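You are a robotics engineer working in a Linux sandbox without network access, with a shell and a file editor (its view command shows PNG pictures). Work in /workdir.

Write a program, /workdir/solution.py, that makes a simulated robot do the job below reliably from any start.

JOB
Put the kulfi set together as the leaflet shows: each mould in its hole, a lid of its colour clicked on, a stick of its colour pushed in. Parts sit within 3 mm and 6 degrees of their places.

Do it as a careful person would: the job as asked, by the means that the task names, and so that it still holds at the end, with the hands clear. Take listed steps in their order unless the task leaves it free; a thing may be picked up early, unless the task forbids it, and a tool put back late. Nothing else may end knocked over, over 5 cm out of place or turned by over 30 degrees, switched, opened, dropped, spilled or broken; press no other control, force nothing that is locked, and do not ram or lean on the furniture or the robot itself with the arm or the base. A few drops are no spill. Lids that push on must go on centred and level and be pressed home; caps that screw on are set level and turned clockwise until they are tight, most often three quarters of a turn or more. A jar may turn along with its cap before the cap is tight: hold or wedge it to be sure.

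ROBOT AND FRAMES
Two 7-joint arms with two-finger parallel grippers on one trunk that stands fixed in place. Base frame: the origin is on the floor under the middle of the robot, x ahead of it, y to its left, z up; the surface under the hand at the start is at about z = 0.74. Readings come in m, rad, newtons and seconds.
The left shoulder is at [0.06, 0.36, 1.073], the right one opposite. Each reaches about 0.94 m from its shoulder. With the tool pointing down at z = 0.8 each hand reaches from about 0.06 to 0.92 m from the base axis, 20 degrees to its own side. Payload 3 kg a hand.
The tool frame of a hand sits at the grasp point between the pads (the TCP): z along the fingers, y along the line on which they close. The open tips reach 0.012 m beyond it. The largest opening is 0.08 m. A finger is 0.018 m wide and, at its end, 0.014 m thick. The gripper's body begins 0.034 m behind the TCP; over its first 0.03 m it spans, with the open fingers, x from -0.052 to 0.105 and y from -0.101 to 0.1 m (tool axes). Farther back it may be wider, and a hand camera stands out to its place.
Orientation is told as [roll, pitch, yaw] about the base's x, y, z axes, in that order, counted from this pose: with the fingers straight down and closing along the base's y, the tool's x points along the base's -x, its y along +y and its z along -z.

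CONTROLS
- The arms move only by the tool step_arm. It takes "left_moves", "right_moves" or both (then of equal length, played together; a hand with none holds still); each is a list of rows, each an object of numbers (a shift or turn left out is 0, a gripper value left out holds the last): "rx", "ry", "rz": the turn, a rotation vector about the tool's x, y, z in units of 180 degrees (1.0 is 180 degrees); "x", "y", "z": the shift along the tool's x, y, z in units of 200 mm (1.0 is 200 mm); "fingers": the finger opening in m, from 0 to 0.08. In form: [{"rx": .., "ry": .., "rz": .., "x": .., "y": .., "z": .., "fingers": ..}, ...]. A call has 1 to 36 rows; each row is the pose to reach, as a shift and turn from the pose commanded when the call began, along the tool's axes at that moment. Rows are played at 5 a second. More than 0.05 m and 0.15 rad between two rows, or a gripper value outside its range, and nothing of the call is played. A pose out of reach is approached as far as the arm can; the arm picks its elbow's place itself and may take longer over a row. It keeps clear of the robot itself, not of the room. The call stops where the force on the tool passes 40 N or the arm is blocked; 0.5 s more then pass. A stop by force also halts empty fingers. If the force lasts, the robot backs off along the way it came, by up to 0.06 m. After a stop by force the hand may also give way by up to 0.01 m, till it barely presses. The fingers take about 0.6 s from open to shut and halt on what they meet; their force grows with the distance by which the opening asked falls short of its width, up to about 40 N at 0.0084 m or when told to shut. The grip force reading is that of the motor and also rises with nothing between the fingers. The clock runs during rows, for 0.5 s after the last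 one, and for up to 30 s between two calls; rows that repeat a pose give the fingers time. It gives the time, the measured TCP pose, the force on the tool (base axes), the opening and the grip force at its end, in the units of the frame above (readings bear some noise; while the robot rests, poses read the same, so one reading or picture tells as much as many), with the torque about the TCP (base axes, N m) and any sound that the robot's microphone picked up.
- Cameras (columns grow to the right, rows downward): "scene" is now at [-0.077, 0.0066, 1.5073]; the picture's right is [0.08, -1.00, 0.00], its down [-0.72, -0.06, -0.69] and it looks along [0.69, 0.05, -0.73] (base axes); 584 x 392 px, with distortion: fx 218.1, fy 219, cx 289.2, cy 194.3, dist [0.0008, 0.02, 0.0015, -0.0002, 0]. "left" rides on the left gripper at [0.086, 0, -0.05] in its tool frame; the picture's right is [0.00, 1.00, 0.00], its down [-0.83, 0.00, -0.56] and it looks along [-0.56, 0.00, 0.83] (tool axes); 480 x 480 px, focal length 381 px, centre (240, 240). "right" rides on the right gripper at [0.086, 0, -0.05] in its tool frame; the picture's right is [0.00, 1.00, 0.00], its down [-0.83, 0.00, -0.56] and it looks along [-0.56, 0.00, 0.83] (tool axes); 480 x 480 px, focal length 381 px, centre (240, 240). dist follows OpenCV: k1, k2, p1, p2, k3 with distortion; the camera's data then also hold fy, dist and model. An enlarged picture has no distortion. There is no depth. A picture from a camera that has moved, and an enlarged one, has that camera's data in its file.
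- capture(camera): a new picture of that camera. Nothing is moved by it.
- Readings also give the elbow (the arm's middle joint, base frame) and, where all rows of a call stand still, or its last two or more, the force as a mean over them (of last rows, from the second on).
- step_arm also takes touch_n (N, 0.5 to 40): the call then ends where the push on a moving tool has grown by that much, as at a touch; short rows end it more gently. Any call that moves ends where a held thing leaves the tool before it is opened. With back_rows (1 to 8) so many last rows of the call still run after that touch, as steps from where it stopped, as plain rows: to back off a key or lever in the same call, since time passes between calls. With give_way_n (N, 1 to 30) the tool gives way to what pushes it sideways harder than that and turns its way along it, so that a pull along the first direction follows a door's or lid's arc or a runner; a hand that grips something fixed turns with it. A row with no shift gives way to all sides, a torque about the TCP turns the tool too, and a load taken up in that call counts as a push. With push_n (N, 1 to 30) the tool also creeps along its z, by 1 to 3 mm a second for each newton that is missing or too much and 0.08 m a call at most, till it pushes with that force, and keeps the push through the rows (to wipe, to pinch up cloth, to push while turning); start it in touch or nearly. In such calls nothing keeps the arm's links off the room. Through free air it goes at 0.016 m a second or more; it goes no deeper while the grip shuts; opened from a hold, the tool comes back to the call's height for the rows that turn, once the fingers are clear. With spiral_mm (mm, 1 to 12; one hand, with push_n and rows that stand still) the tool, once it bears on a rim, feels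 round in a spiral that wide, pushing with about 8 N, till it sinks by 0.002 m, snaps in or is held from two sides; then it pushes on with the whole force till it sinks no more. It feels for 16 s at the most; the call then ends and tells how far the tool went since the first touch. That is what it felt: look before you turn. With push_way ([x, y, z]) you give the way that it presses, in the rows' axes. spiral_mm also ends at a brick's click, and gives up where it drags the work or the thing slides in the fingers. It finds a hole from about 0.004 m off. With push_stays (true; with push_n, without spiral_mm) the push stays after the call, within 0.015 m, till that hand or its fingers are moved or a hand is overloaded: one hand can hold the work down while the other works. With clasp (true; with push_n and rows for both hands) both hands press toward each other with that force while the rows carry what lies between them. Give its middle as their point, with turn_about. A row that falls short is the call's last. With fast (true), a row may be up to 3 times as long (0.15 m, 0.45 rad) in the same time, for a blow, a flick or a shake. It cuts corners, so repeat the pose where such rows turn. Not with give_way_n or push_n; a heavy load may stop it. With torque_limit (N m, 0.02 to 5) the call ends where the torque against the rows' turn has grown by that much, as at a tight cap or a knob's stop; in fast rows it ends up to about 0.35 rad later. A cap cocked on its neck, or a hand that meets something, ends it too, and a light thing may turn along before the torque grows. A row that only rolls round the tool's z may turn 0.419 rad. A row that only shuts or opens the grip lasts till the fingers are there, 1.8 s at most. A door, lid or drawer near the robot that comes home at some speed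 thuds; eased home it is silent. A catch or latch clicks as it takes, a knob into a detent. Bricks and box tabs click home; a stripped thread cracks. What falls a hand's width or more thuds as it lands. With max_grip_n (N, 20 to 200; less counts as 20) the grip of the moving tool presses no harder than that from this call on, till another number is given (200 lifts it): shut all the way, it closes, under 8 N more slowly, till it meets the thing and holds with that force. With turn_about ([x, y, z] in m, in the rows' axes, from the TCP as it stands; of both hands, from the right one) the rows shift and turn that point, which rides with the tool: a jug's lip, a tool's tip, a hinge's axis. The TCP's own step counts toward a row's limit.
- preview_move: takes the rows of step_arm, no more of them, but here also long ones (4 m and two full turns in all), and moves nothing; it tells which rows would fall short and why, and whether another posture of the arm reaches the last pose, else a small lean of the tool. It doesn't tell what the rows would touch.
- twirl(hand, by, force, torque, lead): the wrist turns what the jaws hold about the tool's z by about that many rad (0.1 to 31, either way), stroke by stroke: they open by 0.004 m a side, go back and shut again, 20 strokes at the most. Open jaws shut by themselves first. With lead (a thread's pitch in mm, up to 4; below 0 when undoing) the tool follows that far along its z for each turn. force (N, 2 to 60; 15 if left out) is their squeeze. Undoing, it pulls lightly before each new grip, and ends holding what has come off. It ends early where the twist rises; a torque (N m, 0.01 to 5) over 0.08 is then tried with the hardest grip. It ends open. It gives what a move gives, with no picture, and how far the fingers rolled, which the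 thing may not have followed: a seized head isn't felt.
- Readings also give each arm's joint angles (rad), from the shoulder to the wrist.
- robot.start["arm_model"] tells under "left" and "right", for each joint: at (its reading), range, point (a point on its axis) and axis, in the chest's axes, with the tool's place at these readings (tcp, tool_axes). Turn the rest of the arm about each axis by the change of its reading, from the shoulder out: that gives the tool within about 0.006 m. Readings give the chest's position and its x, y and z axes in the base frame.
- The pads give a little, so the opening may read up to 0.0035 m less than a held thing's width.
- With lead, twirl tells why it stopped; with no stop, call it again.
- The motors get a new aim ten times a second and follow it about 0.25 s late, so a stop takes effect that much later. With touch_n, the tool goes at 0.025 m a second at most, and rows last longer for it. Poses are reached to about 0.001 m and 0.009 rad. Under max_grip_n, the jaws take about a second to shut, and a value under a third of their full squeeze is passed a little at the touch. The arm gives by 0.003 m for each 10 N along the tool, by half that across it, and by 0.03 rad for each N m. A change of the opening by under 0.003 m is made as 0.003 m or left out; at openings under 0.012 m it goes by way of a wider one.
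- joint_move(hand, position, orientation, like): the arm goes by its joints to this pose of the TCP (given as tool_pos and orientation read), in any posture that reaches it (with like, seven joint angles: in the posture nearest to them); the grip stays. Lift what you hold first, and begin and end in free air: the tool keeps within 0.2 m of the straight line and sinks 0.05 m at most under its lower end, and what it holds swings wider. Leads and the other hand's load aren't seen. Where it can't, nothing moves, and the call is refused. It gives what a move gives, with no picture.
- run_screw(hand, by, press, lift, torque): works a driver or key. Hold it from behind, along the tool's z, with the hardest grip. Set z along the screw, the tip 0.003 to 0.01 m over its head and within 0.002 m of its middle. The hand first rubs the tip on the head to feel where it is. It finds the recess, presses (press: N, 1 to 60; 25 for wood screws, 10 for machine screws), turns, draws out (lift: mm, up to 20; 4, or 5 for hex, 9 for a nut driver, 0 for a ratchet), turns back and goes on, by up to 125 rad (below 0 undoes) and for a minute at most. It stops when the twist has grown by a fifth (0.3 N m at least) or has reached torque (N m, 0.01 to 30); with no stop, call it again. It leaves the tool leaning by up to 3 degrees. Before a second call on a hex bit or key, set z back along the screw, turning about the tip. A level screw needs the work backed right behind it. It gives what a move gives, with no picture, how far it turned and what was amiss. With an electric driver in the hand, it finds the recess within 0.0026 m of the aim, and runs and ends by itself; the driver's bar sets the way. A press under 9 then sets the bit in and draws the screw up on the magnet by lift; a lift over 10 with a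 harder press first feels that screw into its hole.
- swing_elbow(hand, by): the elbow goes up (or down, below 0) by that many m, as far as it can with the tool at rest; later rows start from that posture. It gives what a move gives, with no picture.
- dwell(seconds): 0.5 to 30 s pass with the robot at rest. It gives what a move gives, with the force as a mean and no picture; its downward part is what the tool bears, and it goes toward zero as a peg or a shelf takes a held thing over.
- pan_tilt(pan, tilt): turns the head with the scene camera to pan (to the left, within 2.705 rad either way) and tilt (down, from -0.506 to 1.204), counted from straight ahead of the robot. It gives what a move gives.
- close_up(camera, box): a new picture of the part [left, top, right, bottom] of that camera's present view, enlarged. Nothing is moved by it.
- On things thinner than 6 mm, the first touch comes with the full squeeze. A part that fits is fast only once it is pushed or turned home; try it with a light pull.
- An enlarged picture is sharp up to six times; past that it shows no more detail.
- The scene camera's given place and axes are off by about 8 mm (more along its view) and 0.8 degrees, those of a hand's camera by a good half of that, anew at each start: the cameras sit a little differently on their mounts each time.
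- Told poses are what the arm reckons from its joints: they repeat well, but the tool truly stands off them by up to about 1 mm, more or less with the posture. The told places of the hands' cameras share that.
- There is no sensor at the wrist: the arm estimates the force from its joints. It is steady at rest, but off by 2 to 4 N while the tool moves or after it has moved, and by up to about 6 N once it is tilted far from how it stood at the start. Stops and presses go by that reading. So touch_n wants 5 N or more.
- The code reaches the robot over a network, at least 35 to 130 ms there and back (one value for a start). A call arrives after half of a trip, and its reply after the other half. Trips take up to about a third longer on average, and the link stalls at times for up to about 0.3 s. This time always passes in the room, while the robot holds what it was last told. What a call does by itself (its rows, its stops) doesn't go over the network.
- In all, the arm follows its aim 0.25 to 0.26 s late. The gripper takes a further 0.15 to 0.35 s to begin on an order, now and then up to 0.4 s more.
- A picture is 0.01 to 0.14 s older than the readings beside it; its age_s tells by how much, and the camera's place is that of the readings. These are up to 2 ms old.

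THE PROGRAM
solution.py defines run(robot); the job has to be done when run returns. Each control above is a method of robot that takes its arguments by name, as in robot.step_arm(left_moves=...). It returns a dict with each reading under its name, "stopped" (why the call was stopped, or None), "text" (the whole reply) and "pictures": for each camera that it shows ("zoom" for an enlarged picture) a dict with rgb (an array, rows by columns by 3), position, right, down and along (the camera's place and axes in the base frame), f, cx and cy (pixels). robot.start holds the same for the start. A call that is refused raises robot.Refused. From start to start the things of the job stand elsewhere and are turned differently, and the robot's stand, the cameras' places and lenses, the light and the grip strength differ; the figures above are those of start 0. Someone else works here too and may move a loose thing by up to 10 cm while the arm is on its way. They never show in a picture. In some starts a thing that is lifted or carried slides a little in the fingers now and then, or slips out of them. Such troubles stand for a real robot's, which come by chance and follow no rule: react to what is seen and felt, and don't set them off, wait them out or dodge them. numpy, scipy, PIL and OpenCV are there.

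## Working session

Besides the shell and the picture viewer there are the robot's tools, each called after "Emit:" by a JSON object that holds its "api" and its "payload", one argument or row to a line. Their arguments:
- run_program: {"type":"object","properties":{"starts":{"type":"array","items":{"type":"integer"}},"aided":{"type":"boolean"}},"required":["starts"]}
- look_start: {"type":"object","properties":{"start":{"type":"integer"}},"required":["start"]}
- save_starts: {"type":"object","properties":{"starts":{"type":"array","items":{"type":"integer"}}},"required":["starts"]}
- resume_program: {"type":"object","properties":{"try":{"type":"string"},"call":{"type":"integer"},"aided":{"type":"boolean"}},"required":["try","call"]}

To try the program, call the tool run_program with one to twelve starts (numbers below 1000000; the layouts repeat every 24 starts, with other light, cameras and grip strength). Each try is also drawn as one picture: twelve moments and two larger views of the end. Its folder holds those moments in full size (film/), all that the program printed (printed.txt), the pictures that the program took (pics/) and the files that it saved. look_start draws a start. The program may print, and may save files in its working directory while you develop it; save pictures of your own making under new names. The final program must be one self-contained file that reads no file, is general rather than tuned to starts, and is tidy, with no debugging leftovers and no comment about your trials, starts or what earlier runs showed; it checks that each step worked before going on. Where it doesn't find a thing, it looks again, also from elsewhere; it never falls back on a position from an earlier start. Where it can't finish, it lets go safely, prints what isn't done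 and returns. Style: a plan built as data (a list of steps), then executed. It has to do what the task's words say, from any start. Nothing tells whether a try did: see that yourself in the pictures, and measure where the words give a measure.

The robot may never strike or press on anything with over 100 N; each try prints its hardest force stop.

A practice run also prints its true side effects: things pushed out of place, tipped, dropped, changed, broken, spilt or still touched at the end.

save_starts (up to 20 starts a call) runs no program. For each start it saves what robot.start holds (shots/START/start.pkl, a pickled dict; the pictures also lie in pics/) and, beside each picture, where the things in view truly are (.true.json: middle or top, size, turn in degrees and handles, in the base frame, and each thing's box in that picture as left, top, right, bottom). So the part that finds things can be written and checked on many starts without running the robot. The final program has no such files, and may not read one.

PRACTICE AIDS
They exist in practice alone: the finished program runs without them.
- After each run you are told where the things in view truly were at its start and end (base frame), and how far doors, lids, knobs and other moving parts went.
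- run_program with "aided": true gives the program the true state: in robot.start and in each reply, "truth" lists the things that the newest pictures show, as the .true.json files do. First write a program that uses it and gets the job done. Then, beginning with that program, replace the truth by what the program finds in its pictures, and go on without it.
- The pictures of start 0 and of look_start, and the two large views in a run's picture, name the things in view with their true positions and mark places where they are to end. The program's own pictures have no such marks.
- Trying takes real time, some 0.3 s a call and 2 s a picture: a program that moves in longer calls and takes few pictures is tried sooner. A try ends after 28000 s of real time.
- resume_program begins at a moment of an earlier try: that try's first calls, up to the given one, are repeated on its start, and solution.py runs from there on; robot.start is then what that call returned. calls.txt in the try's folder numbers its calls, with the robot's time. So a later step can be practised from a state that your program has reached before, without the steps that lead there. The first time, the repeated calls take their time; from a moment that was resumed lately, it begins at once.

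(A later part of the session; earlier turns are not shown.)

Emit:
{"api": "run_program", "payload": {
  "starts": [16],
  "aided": true
}}

```text
start 16: the program ran to its end; ended at 790 s after 178 calls; force stops 0; side effects: none; picture: runs/028_start16/film.png
truly, at the start (base frame, m): kulfi stand middle [0.805, 0.171, 0.765], turned -14.0 degrees; red mould middle [0.518, 0.199, 0.78], turned 55.0 degrees; red stick middle [0.602, 0.075, 0.791], turned -90.0 degrees; yellow mould middle [0.753, 0.448, 0.78], turned 176.0 degrees; yellow stick middle [0.601, 0.21, 0.791], turned -90.0 degrees; green mould middle [0.831, 0.359, 0.78], turned -44.0 degrees; green stick middle [0.602, 0.03, 0.791], turned -90.0 degrees; blue mould middle [0.623, 0.41, 0.78], turned 25.0 degrees; blue stick middle [0.602, 0.12, 0.791], turned -90.0 degrees; pink mould middle [0.938, 0.469, 0.78], turned 137.0 degrees; pink stick middle [0.602, -0.015, 0.791], turned -90.0 degrees; purple mould middle [0.727, 0.625, 0.78], turned -72.0 degrees; purple stick middle [0.601, 0.165, 0.791], turned -90.0 degrees; red lid middle [0.872, -0.263, 0.749], turned 156.0 degrees; yellow lid middle [0.639, -0.215, 0.749], turned 164.0 degrees; green lid middle [0.743, -0.02, 0.749], turned 50.0 degrees
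truly, at the end (base frame, m): kulfi stand middle [0.805, 0.171, 0.765], turned -14.0 degrees; red mould middle [0.518, 0.199, 0.78], turned 55.0 degrees; red stick middle [0.602, 0.075, 0.791], turned -90.0 degrees; yellow mould middle [0.753, 0.448, 0.78], turned 176.0 degrees; yellow stick middle [0.601, 0.21, 0.791], turned -90.0 degrees; green mould middle [0.831, 0.359, 0.78], turned -44.0 degrees; green stick middle [0.602, 0.03, 0.791], turned -90.0 degrees; blue mould middle [0.623, 0.41, 0.78], turned 25.0 degrees; blue stick middle [0.602, 0.12, 0.791], turned -90.0 degrees; pink mould middle [0.938, 0.469, 0.78], turned 137.0 degrees; pink stick middle [0.602, -0.015, 0.791], turned -90.0 degrees; purple mould middle [0.727, 0.625, 0.78], turned -72.0 degrees; purple stick middle [0.601, 0.165, 0.791], turned -90.0 degrees; red lid middle [0.872, -0.263, 0.749], turned 156.0 degrees; yellow lid middle [0.639, -0.215, 0.749], turned 164.0 degrees; green lid middle [0.743, -0.02, 0.749], turned 50.0 degrees
[]
```

```bash
cd /workdir; wc -l src/*.py; cat src/a_head.py; cat src/c_arms.py
```

```text
  234 src/a_head.py
  606 src/b_vision.py
  211 src/c_arms.py
  167 src/d_planner.py
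  512 src/e_job.py
   53 src/f_run.py
 1783 total
"""Puts the kulfi set together as its leaflet shows.

The hand cameras survey the table, are calibrated on what they see, and read the
leaflet.  The stand is drawn to where both hands reach it well.  Then every mould,
lid and stick is looked at, picked, measured in the fingers, lined up with its seat,
pressed home and checked.  The steps are the list that make_plan() builds.
"""
import itertools
from dataclasses import dataclass, field, replace

import cv2
import numpy as np
from scipy.spatial.transform import Rotation

# ---------------------------------------------------------------- the things (m)

TABLE = 0.74
UP = np.array([0.0, 0.0, 1.0])

# Hue (degrees) and least saturation, with the table taken as grey.
PAINTS = {"red": (3, 0.50), "yellow": (47, 0.58), "green": (123, 0.36), "blue": (219, 0.42),
          "purple": (272, 0.34), "pink": (337, 0.25), "wood": (27, 0.36)}
COLOURS = [name for name in PAINTS if name != "wood"]
LABEL = {name: i + 1 for i, name in enumerate(PAINTS)}
GREY, UNSEEN = 0, 255

# Each part is a stack of convex pieces, each piece a list of circles (radius, height).
SHAPES = {
    "mould": [[(0.0132, 0.0), (0.01375, 0.0006), (0.0216, 0.0793), (0.0212, 0.080)]],
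    "lid": [[(0.0246, 0.0), (0.02493, 0.0003), (0.02493, 0.0106), (0.0241, 0.0114)],
            [(0.00785, 0.0114), (0.00785, 0.0178), (0.0076, 0.018)]],
    "stick": [[(0.0016, 0.0), (0.00287, 0.004), (0.00287, 0.058)],
              [(0.00637, 0.058), (0.00637, 0.089), (0.0055, 0.0912), (0.0034, 0.092)]],
}
HEIGHT = {"mould": 0.080, "lid": 0.018, "stick": 0.092, "stand": 0.050, "rack": 0.040}
RADIUS = {"mould": 0.021, "lid": 0.025, "stick": 0.0065}
LOOSE_FOOT = {"mould": 0.0, "lid": 0.0, "stick": 0.005}        # over the table; sticks in the rack
SEATED_FOOT = {"mould": 0.008, "lid": 0.080, "stick": 0.040}   # over the table, when home
ENTRY = {"mould": 0.042, "lid": 0.008, "stick": 0.058}         # from meeting its seat to home
MOUTH_RADIUS, HOLLOW_RADIUS = 0.0196, 0.0215                   # of a mould, of a lid
FALLEN = 0.1                                                   # a part that leans more (rad) is not upright

RACK_HALF = np.array([0.140, 0.028])
STAND_HALF = np.array([0.108, 0.070])
BOXES = {"rack": RACK_HALF, "stand": STAND_HALF}
HOLE_RADIUS = 0.0187
HOLES = np.array([[i * 0.070, j * 0.035] for j in (1, -1) for i in (-1, 0, 1)])

# The leaflet leans back on a prop.  Its extent counts from the middle of its last panel.
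LEAFLET_PITCH, LEAFLET_PANEL_Z, LEAFLET_LEAN = 0.0344, 0.043, np.radians(30)
LEAFLET_ACROSS, LEAFLET_UP = (-0.355, 0.085), (-0.05, 0.28)

WORK_AREA = (0.30, 1.06, -0.66, 0.80)   # x from, x to, y from, y to


def turn(vector):
    return Rotation.from_rotvec(vector).as_matrix()


def unit(vector):
    return vector / np.linalg.norm(vector, axis=-1, keepdims=True)


def heading(angle):
    return np.array([np.cos(angle), np.sin(angle), 0.0])


def wrap(angle):
    return (angle + np.pi) % (2 * np.pi) - np.pi


def bearing(vector):
    return np.arctan2(vector[..., 1], vector[..., 0])


def length(vector):
    return np.linalg.norm(vector, axis=-1)


def angle_between(a, b):
    return float(np.arctan2(length(np.cross(a, b)), a @ b))


def swing(a, b):
    """The least turn that takes the direction a to b."""
    return turn(unit(np.cross(a, b) + [1e-12, 0, 0]) * angle_between(a, b))


class Trouble(Exception):
    """A step did not go as it should; it may be tried again."""


class Moved(Trouble):
    """Something is not where it was; the table has to be looked over."""


@dataclass
class Thing:
    """A part or the stand: the middle of its foot, and its axes (z is its own up)."""
    kind: str
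    colour: str
    foot: np.ndarray
    axes: np.ndarray = field(default_factory=lambda: np.eye(3))
    support: float = 0.0   # share of its outline that the pictures bear out
    sunk: float = 0.0      # how much of it is hidden in a hole
    girth: float = 1.0     # the share of its width that a grip leaves it

    @property
    def key(self):
        return self.kind, self.colour

    @property
    def name(self):
        return f"{self.colour} {self.kind}"

    @property
    def axis(self):
        return self.axes[:, 2]

    @property
    def lean(self):
        return angle_between(self.axis, UP)

    @property
    def level(self):
        """Whether it stands, on either end."""
        return np.sin(self.lean) < FALLEN

    @property
    def yaw(self):
        return float(bearing(self.axes[:, 0]))

    @property
    def middle(self):
        return self.at(HEIGHT[self.kind] / 2)

    def posed(self, middle, axis):
        return replace(self, foot=middle - axis * HEIGHT[self.kind] / 2, axes=swing(UP, axis))

    def at(self, height):
        return self.foot + self.axis * height

    def to_base(self, points):
        return self.foot + points * [self.girth, self.girth, 1] @ self.axes.T


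@dataclass
class Pose:
    """A place and axes of a hand's tool."""
    at: np.ndarray
    axes: np.ndarray

    def shifted(self, by):
        return Pose(self.at + by, self.axes)

    def at_height(self, z):
        return self.shifted(UP * (z - self.at[2]))

    def to_base(self, thing):
        return replace(thing, foot=self.at + self.axes @ thing.foot, axes=self.axes @ thing.axes)

    def to_tool(self, thing):
        return replace(thing, foot=(thing.foot - self.at) @ self.axes, axes=self.axes.T @ thing.axes)

    def turn_to(self, other):
        return Rotation.from_matrix(self.axes.T @ other.axes).as_rotvec()


def circle(radius, z, count=60):
    angles = np.linspace(0, 2 * np.pi, count, endpoint=False)
    return np.c_[radius * np.cos(angles), radius * np.sin(angles), np.full(count, z)]


def lattice(*spans):
    """Points that fill a box."""
    axes = [np.linspace(a, b, int(np.ceil((b - a) / 0.011)) + 1) for a, b in spans]
    return np.stack(np.meshgrid(*axes, indexing="ij"), -1).reshape(-1, 3)


def pieces(thing):
    """The thing's convex pieces as clouds of points in the base frame."""
    if thing.kind == "leaflet":
        return [thing.to_base(lattice(LEAFLET_ACROSS, LEAFLET_UP, (0, 0)))]
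    if thing.kind in BOXES:
        corners = itertools.product((-1, 1), (-1, 1), (0, 1))
        return [thing.to_base(np.array(list(corners)) * [*BOXES[thing.kind], HEIGHT[thing.kind]])]
    return [thing.to_base(np.vstack([circle(*c) for c in piece])) for piece in SHAPES[thing.kind]]


def heights(thing):
    """Those of its lowest and its highest point."""
    z = np.vstack(pieces(thing))[:, 2]
    return z.min(), z.max()


def set_on_table(thing):
    return replace(thing, foot=thing.foot + UP * (TABLE - heights(thing)[0]))


def blocks_of(thing):
    """The room that a thing takes, as rounded blocks: x, y, yaw, half length, half width, radius, top."""
    if thing.kind == "leaflet":
        back = np.cross(UP, thing.axes[:, 0])
        rungs = np.linspace(*LEAFLET_UP, 17)
        return [[*(thing.to_base(np.array([np.mean(LEAFLET_ACROSS), low, 0])) + 0.05 * back)[:2], thing.yaw,
                 np.ptp(LEAFLET_ACROSS) / 2, 0.05, 0, thing.foot[2] + high * thing.axes[2, 1]]
                for low, high in zip(rungs, rungs[1:])]
    top = heights(thing)[1]
    if thing.kind in BOXES:
        return [[*thing.foot[:2], thing.yaw, *BOXES[thing.kind], 0, top]]
    half = HEIGHT[thing.kind] / 2 * np.sin(thing.lean)
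    return [[*thing.middle[:2], bearing(thing.axis), half, 0, RADIUS[thing.kind], top]]


def floor_over(things):
    """A height at which a hand passes over all but the leaflet."""
    tops = [heights(thing)[1] for thing in things if thing.kind != "leaflet"]
    return max(tops, default=TABLE + 0.1) + 0.02


def clearance(points, things, enough=0.03):
    """How far each point is from the things, which are taken as solid down to the table."""
    flat = points.reshape(-1, 3)
    least = np.full(len(flat), enough)
    for x, y, yaw, half_x, half_y, radius, top in (block for thing in things for block in blocks_of(thing)):
        span = half_x + half_y + radius + enough
        near = np.flatnonzero((flat[:, 2] < top + enough) & (np.abs(flat[:, 0] - x) < span)
                              & (np.abs(flat[:, 1] - y) < span))
        local = np.abs((flat[near, :2] - [x, y]) @ turn(UP * yaw)[:2, :2]) - [half_x, half_y]
        aside = (length(local.clip(0)) - radius).clip(0)
        least[near] = np.minimum(least[near], np.hypot(aside, (flat[near, 2] - top).clip(0)))
    return least.reshape(points.shape[:-1])


# ---------------------------------------------------------------- the arms

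DOWN = np.diag([-1.0, 1.0, -1.0])   # the tool's axes with the fingers straight down
WRIST_BACK, WRIST_ASIDE, ARM_LENGTH = 0.207, 0.088, 0.719
ROLL_RANGE = 2.865                  # of the wrist, either way from its middle
TOUCH = 7.0                         # N
MOST_CALLS = 12                     # that one move may take


def tool_axes(yaw, tilt=0.0, roll=0.0):
    """The fingers point down, tilted toward the heading `yaw`; the camera trails behind them."""
    angles = np.stack(np.broadcast_arrays(yaw, -np.asarray(tilt), roll), -1)
    turns = Rotation.from_euler("ZYX", angles.reshape(-1, 3)).as_matrix()
    return turns.reshape(*angles.shape, 3) @ DOWN


def finger_cloud(opening):
    boxes = [lattice((-0.0095, 0.0095), (0.0, 0.0145), (-0.007, 0.012)),
             lattice((-0.0105, 0.0105), (0.018, 0.018), (-0.016, -0.016)),
             lattice((-0.0105, 0.0105), (0.016, 0.026), (-0.034, -0.026))]
    finger = np.vstack(boxes) + [0, opening / 2, 0]
    return np.vstack([finger, finger * [1, -1, 1]])


BODY_CLOUD = np.vstack([
    lattice((-0.021, 0.021), (-0.102, 0.102), (-0.034, -0.034)),
    *[lattice((x, x), (-0.102, 0.102), (z, z)) for x in (-0.032, 0.032) for z in (-0.06, -0.09)],
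    lattice((-0.052, -0.030), (-0.018, 0.018), (-0.044, -0.044)),
    lattice((-0.052, -0.052), (-0.018, 0.018), (-0.086, -0.055)),
    lattice((0.032, 0.096), (-0.016, 0.016), (-0.047, -0.047)),
    lattice((0.108, 0.108), (-0.016, 0.016), (-0.088, -0.058)),
    circle(0.048, -0.11, 20), circle(0.06, -0.16, 20), circle(0.06, -0.22, 20)])


def subdivided(poses, step):
    """The straight lines through the poses in short steps, without the first pose."""
    line = []
    for start, end in zip(poses, poses[1:]):
        twist = start.turn_to(end)
        count = int(max(length(end.at - start.at) / step, length(twist) / 0.14)) + 1
        line += [Pose(start.at + (end.at - start.at) * share, start.axes @ turn(twist * share))
                 for share in np.arange(1, count + 1) / count]
    return line


class Hand:
    def __init__(self, robot, side):
        self.robot, self.side = robot, side
        self.sign = 1 if side == "left" else -1
        self.shoulder = np.array([0.06, 0.36 * self.sign, 1.073])
        self.mount = np.zeros(6)
        self.load = None   # the part that it holds, in the tool's axes
        self.width = 0.0   # of the load, between the fingers
        self.heard = ""
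        self.bias = Pose(np.zeros(3), np.eye(3))   # from the pose that is read to that of the last picture
        self._read(robot.start)

    def _read(self, reply):
        axes = Rotation.from_euler("xyz", reply[f"{self.side}_orientation"]).as_matrix() @ DOWN
        self.reading = Pose(np.array(reply[f"{self.side}_tool_pos"], float), axes)
        self.pose = Pose(self.reading.at + self.bias.at, self.bias.axes @ axes)
        self.gap = reply[f"{self.side}_finger_gap"]
        self.joints = reply[f"{self.side}_joint angles"]

    def _play(self, rows, **options):
        return self._note(self.robot.step_arm(**{f"{self.side}_moves": rows}, **options))

    def _note(self, reply):
        self._read(reply)
        self.heard += str(reply.get("heard") or "")
        if self.load and self.gap < self.width - 0.007:
            name, self.load = self.load.name, None
            raise Moved(f"the {name} slipped out of the fingers")
        return reply["stopped"]

    @property
    def held(self):
        return self.pose.to_base(self.load)

    def look(self, scene):
        picture = self.robot.capture(camera=self.side)["pictures"][self.side]
        view = View(picture, self.mount, self.gap, scene, self.load)
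        self.pose = view.tool
        self.bias = Pose(self.pose.at - self.reading.at, self.pose.axes @ self.reading.axes.T)
        return view

    def measure_load(self, view):
        """Measures how the part sits in the fingers, also after it has slid or turned there.

        How far a slim part is from the camera shows poorly, so at first it may only slide along its axis.
        """
        held, across = self.held, self.pose.axes[:, 1]
        frame = np.array([np.cross(across, held.axis), across, held.axis]).T
        pivot = (self.pose.at - held.foot) @ held.axis
        for ahead in (0.005,) if held.kind == "lid" else (0.0, 0.005):
            slack = [ahead, 0.002, 0.005, 0.03, 0.2, 0]
            guesses = []
            for slide, angle in itertools.product((0, 0.005, 0.010), np.linspace(-0.4, 0.4, 5)):
                axes = turn(across * angle) @ held.axes
                guesses.append(replace(held, foot=held.at(pivot) - slide * UP - pivot * axes[:, 2], axes=axes))
            stayed = fit([held], [view], slack, (0.002, 0.0015, 0.001, 0.001), frame, pivot)[0]
            moved = fit(guesses, [view], slack, (0.008, 0.006, 0.003, 0.0015, 0.001), frame, pivot)
            best = max([stayed] + moved, key=lambda guess: snugness(guess, [view]) + 0.03 * (guess is stayed))
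            if best.support > SURE:
                self.load, view.held = self.pose.to_tool(best), best
                return
        raise Trouble(f"the {held.name} does not show in the fingers")

    def spare_reach(self, at, axes):
        along = axes[..., 2]
        wrist = at - WRIST_BACK * along - self.shoulder
        ahead = np.sum(wrist * along, -1)
        return ARM_LENGTH - np.hypot(ahead, length(wrist - ahead[..., None] * along) - WRIST_ASIDE)

    def in_reach(self, pose):
        """The pose, drawn toward the shoulder as far as the arm needs."""
        while self.spare_reach(pose.at, pose.axes) < 0.012:
            pose = pose.shifted(0.005 * unit(self.shoulder - pose.at) * [1, 1, 0])
        return pose

    @property
    def winding(self):
        """How far the upper arm has turned about itself."""
        return abs(self.joints[2])

    def unwind(self):
        """Brings the elbow back over the line from the shoulder to the hand, which points down in free air."""
        swung = -self.sign * bearing(self.pose.at - self.shoulder)
        self._note(self.robot.joint_move(hand=self.side, position=self.pose.at.tolist(), orientation=[0, 0, 0],
                                         like=[swung, -0.2, 0, 2.3, 0, 1.0, swung]))

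    def easy_yaw(self, at):
        """The yaw in the middle of the wrist's range."""
        return bearing(at - self.shoulder) - self.sign * np.pi / 4

    def fingers(self, opening, force=200):
        self._play([{"fingers": opening}], max_grip_n=force)

    def follow(self, poses, step=0.045, fingers=None, **options):
        """Moves in straight lines through the poses; tells why it stopped, or None."""
        self.heard = ""
        for _ in range(MOST_CALLS):
            line = subdivided([self.pose] + poses, step)
            count = next((k for k, pose in enumerate(line[:36]) if length(self.pose.turn_to(pose)) > 2.8), 36)
            rows, poses = [], line[count:]
            for pose in line[:count]:
                values = np.r_[(pose.at - self.pose.at) @ self.pose.axes / 0.2, self.pose.turn_to(pose) / np.pi]
                rows.append(dict(zip(("x", "y", "z", "rx", "ry", "rz"), values.tolist())))
                if fingers is not None:
                    rows[-1]["fingers"] = fingers
            stopped = self._play(rows, **options)
            if stopped or not poses:
                return stopped
        return "does not follow"

    def go(self, poses, **options):
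        """Follows the poses and makes sure that the last is reached."""
        goal = poses[-1]
        for _ in range(3):
            stopped = self.follow(poses, **options)
            if stopped:
                raise Moved(f"the {self.side} hand {stopped}")
            if length(goal.at - self.pose.at) < 0.004 and length(self.pose.turn_to(goal)) < 0.015:
                return
            poses = [goal]
        if length(goal.at - self.pose.at) > 0.008:
            raise Trouble(f"the {self.side} hand fell short of its goal")

    def lower(self, goal):
        """Feels its way down to the goal, and stays just clear of what it meets there."""
        if length((goal.at - self.pose.at)[:2]) > 0.006:
            self.go([goal.at_height(self.pose.at[2])])
        if self.follow([goal], touch_n=TOUCH):
            if self.pose.at[2] - goal.at[2] > 0.003:
                raise Moved(f"the {self.side} hand met something on its way down")
            self.follow([self.pose.shifted(0.001 * UP)])

    def over(self, pose, floor):
        """The pose, raised till the hand and its load are above the floor."""
        cloud = np.vstack([finger_cloud(0.08), BODY_CLOUD, *(pieces(self.load) if self.load else [])])
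        return pose.at_height(max(pose.at[2], floor - (cloud @ pose.axes[2]).min()))

    def travel(self, goal, things, fingers=None):
        """Rises above the things, goes across and comes down at the goal."""
        floor = floor_over(things)
        ends, turning = [], []
        for pose in (self.pose, goal):
            yaw, pitch, roll = Rotation.from_matrix(pose.axes @ DOWN).as_euler("ZYX")
            at, easy = self.over(pose, floor).at, self.easy_yaw(pose.at)
            out = (at - self.shoulder) * [1, 1, 0]
            ends.append(np.r_[at, easy + wrap(yaw - easy), -pitch, roll])
            turning.append(np.r_[at - unit(out) * max(0, length(out) - 0.73), ends[-1][3], 0, 0])
        for marks in (ends, [ends[0], *turning, ends[1]]):   # straight, or by where it turns freely
            line = []
            for start, end in zip(marks, marks[1:]):
                count = int(max(length(end[:3] - start[:3]) / 0.04, length(end[3:] - start[3:]) / 0.13)) + 1
                line += [self.over(Pose(mark[:3], tool_axes(*mark[3:])), floor)
                         for mark in np.linspace(start, end, count + 1)[bool(line):]]
            at, axes = np.array([pose.at for pose in line]), np.array([pose.axes for pose in line])
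            room = clearance(at[:, None] + BODY_CLOUD @ np.swapaxes(axes, 1, 2), things).min(1)
            ease = np.minimum(self.spare_reach(at, axes), room)
            if ease.min() > min(0.02, ease[0], ease[-1]) - 0.002:
                break
        self.go([line[0]] + line + [line[-1], goal], fingers=fingers)

    def placing(self, goal, axes):
        """The pose, turned little from `axes`, that brings the load to the goal."""
        axes = swing(axes @ self.load.axis, goal.axis) @ axes
        return Pose(goal.foot - axes @ self.load.foot, axes)
```

```bash
cd /workdir; cat src/d_planner.py; cat dev/t24.py; cat dev/ed.py; cat dev/build.sh
```

```text
# ---------------------------------------------------------------- planning grasps

PICK_MARGIN, RELEASE_MARGIN = 0.007, 0.004   # between a finger and the part
STAND_OPENING = 0.055                        # puts a finger in each of two holes
TILTS = np.radians(np.arange(-60, 61, 2.5))
YAWS = np.radians(np.arange(0, 360, 10))


def awkwardness(hand, at, yaws, tilts, opening, things):
    """A cost for each pose of the hand: infinite out of reach or in collision, near 0 at ease."""
    axes = tool_axes(yaws, tilts)
    at = np.broadcast_to(at, axes.shape[:-1])
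    reach = hand.spare_reach(at, axes)
    roll = np.abs(wrap(yaws - hand.easy_yaw(at)))
    possible = (reach > 0.003) & (roll < ROLL_RANGE - 0.3)
    room = np.zeros(reach.shape)
    if possible.any():
        body, tips = (at[possible, None] + cloud @ np.swapaxes(axes[possible], 1, 2)
                      for cloud in (BODY_CLOUD, finger_cloud(opening)))
        above_table = body[..., 2].min(1) - TABLE
        room[possible] = np.min([clearance(body, things).min(1) - 0.002,
                                 clearance(tips, things).min(1), above_table], axis=0)
    cost = (2 * (1 - room / 0.014).clip(0) ** 2 + 2 * (1 - reach / 0.035).clip(0) ** 2
            + 2 * tilts ** 2 + 0.02 * roll ** 2)
    return np.where(possible & (room > 0.002), cost, np.inf)


@dataclass
class Grasp:
    hand: Hand
    cost: float
    pose: Pose
    width: float
    load: Thing


@dataclass
class Transfer:
    """A grasp, and the tool's axes when it has brought the part to the goal."""
    grasp: Grasp
    cost: float
    goal: Thing
    axes: np.ndarray


def grips(part):
    """Where fingers take a part: (point, width, how far beyond the TCP, what the tips stay above, cost)."""
    ground = heights(part)[0]
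    ground = TABLE if ground < TABLE + 0.004 else ground
    if part.kind == "stick":
        return [(part.at(0.076), 0.013, 0.0, ground, 0.0)]
    if part.kind == "mould":
        return [(part.at(0.072), 0.042, 0.0, ground, 0.0) if part.lean < 2.3 else
                (part.at(0.018), 0.031, 0.0, ground, 0.0)]
    if part.lean > FALLEN:
        return [(part.at(0.0055), 0.050, 0.007, ground, 0.0)]
    return [(part.at(0.0085), 0.050, 0.0, ground, 0.0), (part.at(0.015), 0.016, 0.0, ground + 0.010, 1.2)]


def grasps(hand, part, things):
    """For every tilt of the hand, its easiest grasps of the part."""
    tilts = TILTS[::2] if part.lean < FALLEN else TILTS
    if part.level:
        choices = [YAWS]
    else:   # the fingers close across the part's axis
        choices = bearing(part.axis) + np.array([[0], [np.pi]])
    found = []
    for (point, width, depth, ground, extra), yaws in itertools.product(grips(part), choices):
        axes = tool_axes(yaws, tilts[:, None])
        at = point - depth * axes[..., 2]
        lowest = ground + 0.0018 + 0.012 * np.cos(tilts) + 0.009 * np.abs(np.sin(tilts))
        at[..., 2] = np.maximum(at[..., 2], lowest[:, None])
        costs = awkwardness(hand, at, yaws, tilts[:, None], width + 2 * PICK_MARGIN, things) + extra
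        for row, column in enumerate(costs.argmin(1)):
            if np.isfinite(costs[row, column]):
                pose = Pose(at[row, column], axes[row, column])
                found.append(Grasp(hand, costs[row, column], pose, width, pose.to_tool(part)))
    return found


def best_transfer(options, goal, things):
    """The easiest way to the goal, of which the place and the lean count, with one of the grasps."""
    best = None
    for grasp in sorted(options, key=lambda option: option.cost):
        if best and best.cost < grasp.cost:
            break
        upright = np.arctan2(-grasp.load.axis[0], -grasp.load.axis[2])
        tilt = upright - np.sign(upright) * goal.lean
        if abs(tilt) <= TILTS.max() + 0.1:
            axes = tool_axes(YAWS, tilt)
            at = goal.middle - axes @ grasp.load.middle
            costs = grasp.cost + awkwardness(grasp.hand, at, YAWS, tilt, grasp.width + 2 * RELEASE_MARGIN, things)
            k = costs.argmin()
            if costs[k] < (best.cost if best else np.inf):
                axis = heading(YAWS[k]) * np.sign(upright) * np.sin(goal.lean) + UP * np.cos(goal.lean)
                best = Transfer(grasp, costs[k], goal.posed(goal.middle, axis), axes[k])
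    return best


def cheapest(options):
    return min(filter(None, options), key=lambda option: option.cost, default=None)


def stand_rim(foot, yaw):
    """Points round the foot of the stand, for any number of its places."""
    edge = lattice((-STAND_HALF[0], STAND_HALF[0]), (-STAND_HALF[1], STAND_HALF[1]), (0, 0))
    edge = edge[np.isclose(np.abs(edge[:, :2]), STAND_HALF).any(1)][::2]
    return foot[..., None, :] + edge @ np.swapaxes(tool_axes(yaw) @ DOWN, -1, -2)


def stand_way(stand, shift, twist):
    """The stand's places on its way: the feet and the yaws."""
    shares = np.linspace(0, 1, 9)
    return stand.foot + shares[:, None] * shift, stand.yaw + shares * twist


def plan_stand(stand, hands, fixtures, parts):
    """Where both hands reach all holes with ease: the shift, the twist and the parts in the way."""
    steps = np.arange(-12, 13) * 0.015
    moves = np.array([(x, y, 0, twist) for x in steps[steps < 0.05] for y in steps
                      for twist in np.radians(np.arange(-90, 91, 10))])
    holes = np.c_[HOLES, np.zeros(len(HOLES))] @ np.swapaxes(tool_axes(stand.yaw + moves[:, 3]) @ DOWN, 1, 2)
    holes += (stand.foot + moves[:, :3])[:, None]
    costs = 3 * length(moves[:, :3]) + 0.15 * np.abs(moves[:, 3]) + 0.3 * (length(moves) > 1e-6)
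    for hand in hands:
        costs += np.mean(((length((holes - hand.shoulder)[..., :2]) - 0.77).clip(0) / 0.035) ** 2, axis=1)
    rims = stand_rim(stand.foot + moves[:, :3], stand.yaw + moves[:, 3])
    front = min(thing.foot[0] for thing in fixtures + parts) - 0.02
    costs[(clearance(rims, fixtures).min(1) < 0.014) | (rims[..., 0].min(1) < front)] += 1e3
    still = length(moves).argmin()
    best = costs[still] % 1e3, np.zeros(3), 0.0, []
    for k in np.argsort(costs)[:1500]:
        if costs[k] >= best[0]:
            break
        feet, yaws = stand_way(stand, moves[k, :3], moves[k, 3])
        rims = stand_rim(feet, yaws)
        room = clearance(rims, fixtures).min(1)
        if room[1:].min() < min(0.012, room[0]):
            continue
        swept = [replace(stand, foot=foot, axes=turn(UP * yaw)) for foot, yaw in zip(feet[1:], yaws[1:])]
        room = clearance(np.array([part.middle for part in parts]) * [1, 1, 0], swept, 0.1)
        blocking = [part for part, free in zip(parts, room) if free < RADIUS[part.kind] + 0.012]
        if costs[k] + 0.5 * len(blocking) < best[0]:
            best = costs[k] + 0.5 * len(blocking), moves[k, :3], moves[k, 3], blocking
    return best[1:]


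def plan_stand_grasp(stand, shift, twist, hands, things):
    """A hand and its poses that carry the stand along its way by a web between two holes."""
    feet, yaws = stand_way(stand, shift, twist)
    options = []
    for hand, (a, b), sense, tilt in itertools.product(hands, itertools.combinations(HOLES, 2), (1, -1),
                                                       np.radians([0, 10, 20, -10, -20])):
        if length(a - b) < 0.08:
            web = np.r_[(a + b) / 2, HEIGHT["stand"]]
            at = feet + tool_axes(yaws) @ DOWN @ web
            tool_yaws = yaws + bearing(a - b) + sense * np.pi / 2
            rolls = wrap(tool_yaws - hand.easy_yaw(at))
            if np.abs(np.diff(rolls)).max() < 1:
                cost = awkwardness(hand, at, tool_yaws, np.array(tilt), STAND_OPENING, things).max() + 8 * length(web[:2])
                options.append((cost, hand, [Pose(*pose) for pose in zip(at, tool_axes(tool_yaws, tilt))]))
    cost, hand, poses = min(options, key=lambda option: option[0])
    if not np.isfinite(cost):
        raise Trouble("no hand can take the stand")
    return hand, poses


# offline dry run of the planning on the things of earlier runs
exec(open('/workdir/dev/lib.py').read())
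class FakeRobot:
    start={f'{s}_{k}':v for s,y in(('left',.5),('right',-.5)) for k,v in(('orientation',[0,0,0]),('tool_pos',[.4,y,1.1]),('finger_gap',.08),('joint angles',[0]*7))}
    class Refused(Exception): pass
class Dry(Job):
    def pick(s,g):
        s.log.append(f'pick {g.load.name} {g.cost:.1f}'+('b' if g.width<0.02 and g.load.kind=='lid' else '')); g.hand.load=g.load; g.hand.width=g.width; g.hand.pose=g.pose; s.parts.pop(g.load.key)
    def put_down(s,t):
        s.log.append(f'PUT {t.cost:.1f}'); t.grasp.hand.load=None; s.parts[t.goal.key]=t.goal
    def insert(s,t):
        s.log.append(f'ins {t.cost:.1f}'); t.grasp.hand.load=None; s.parts[t.goal.key]=s.seat(t.goal.key); s.home.add(t.goal.key)
    def travel(s,*a): raise StopIteration
def setup(d):
    T=[Thing(**t) for t in pickle.load(open(d+'/things.pkl','rb'))]
    j=Dry(FakeRobot()); j.log=[]; j.stand,j.rack,j.leaflet=T[:3]; j.parts={t.key:t for t in T[3:]}; j.colours=['red','yellow','green','blue','pink','purple']
    r=Run(os.path.basename(d)); M=r.mounts(); n0=next(e['n'] for e in r.V if np.any(e['mount']))
    far=[r.view(e['n'],M[e['side']]) for e in r.V[:n0]]; j.spots=find_spots([v for v in far if v.at[2]>1.19],j.things())
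    return j
_psg=plan_stand_grasp
def plan_stand_grasp(stand,shift,twist,hands,things):
    r=_psg(stand,shift,twist,hands,things); LAST[:]=[shift,twist]; return r
LAST=[]
def dry(j):
    for step in make_plan(j.colours)[:-1]:
        try: step.action(j,*step.part)
        except StopIteration:
            j.set_stand(replace(j.stand,foot=j.stand.foot+LAST[0],axes=turn(UP*LAST[1])@j.stand.axes)); j.face_stand(); j.log.append('STAND')
        except Trouble as t: j.log.append('!!!!'+str(t)); break
    out=[]
    for k,l in enumerate(j.log):
        if l.startswith(('PUT','!!')): out.append(j.log[k-1]+' '+l)
        elif l=='STAND': out.append(l)
        elif l.startswith('ins') and max(float(l.split()[1]),float(j.log[k-1].split()[-1].strip('b')))>0.8: out.append(j.log[k-1]+' '+l)
    return out
seen={}
for d in sorted(glob.glob('/workdir/runs/*')):
    if os.path.exists(d+'/things.pkl') and os.path.exists(d+'/views.pkl'): seen[int(d.split('start')[1])%24]=d
if __name__=='__main__':
  for s,d in sorted(seen.items()):
    if sys.argv[1:] and str(s) not in sys.argv[1:]: continue
    t0=time.time(); j=setup(d); print(s,dry(j),'%.0fs'%(time.time()-t0),flush=True)
def sub(f,a,b):
    s=open(f).read(); assert s.count(a)==1,(f,a,s.count(a))
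    open(f,'w').write(s.replace(a,b))
H,V,A,P,J,R=[f'/workdir/src/{n}.py' for n in('a_head','b_vision','c_arms','d_planner','e_job','f_run')]
T='/workdir/dev/tail.py'
#!/bin/bash
cd /workdir
cat src/[a-z]_*.py > solution.py
if [ "$1" = dev ]; then cat dev/tail.py >> solution.py; fi
python -m py_compile solution.py && wc -l solution.py
```

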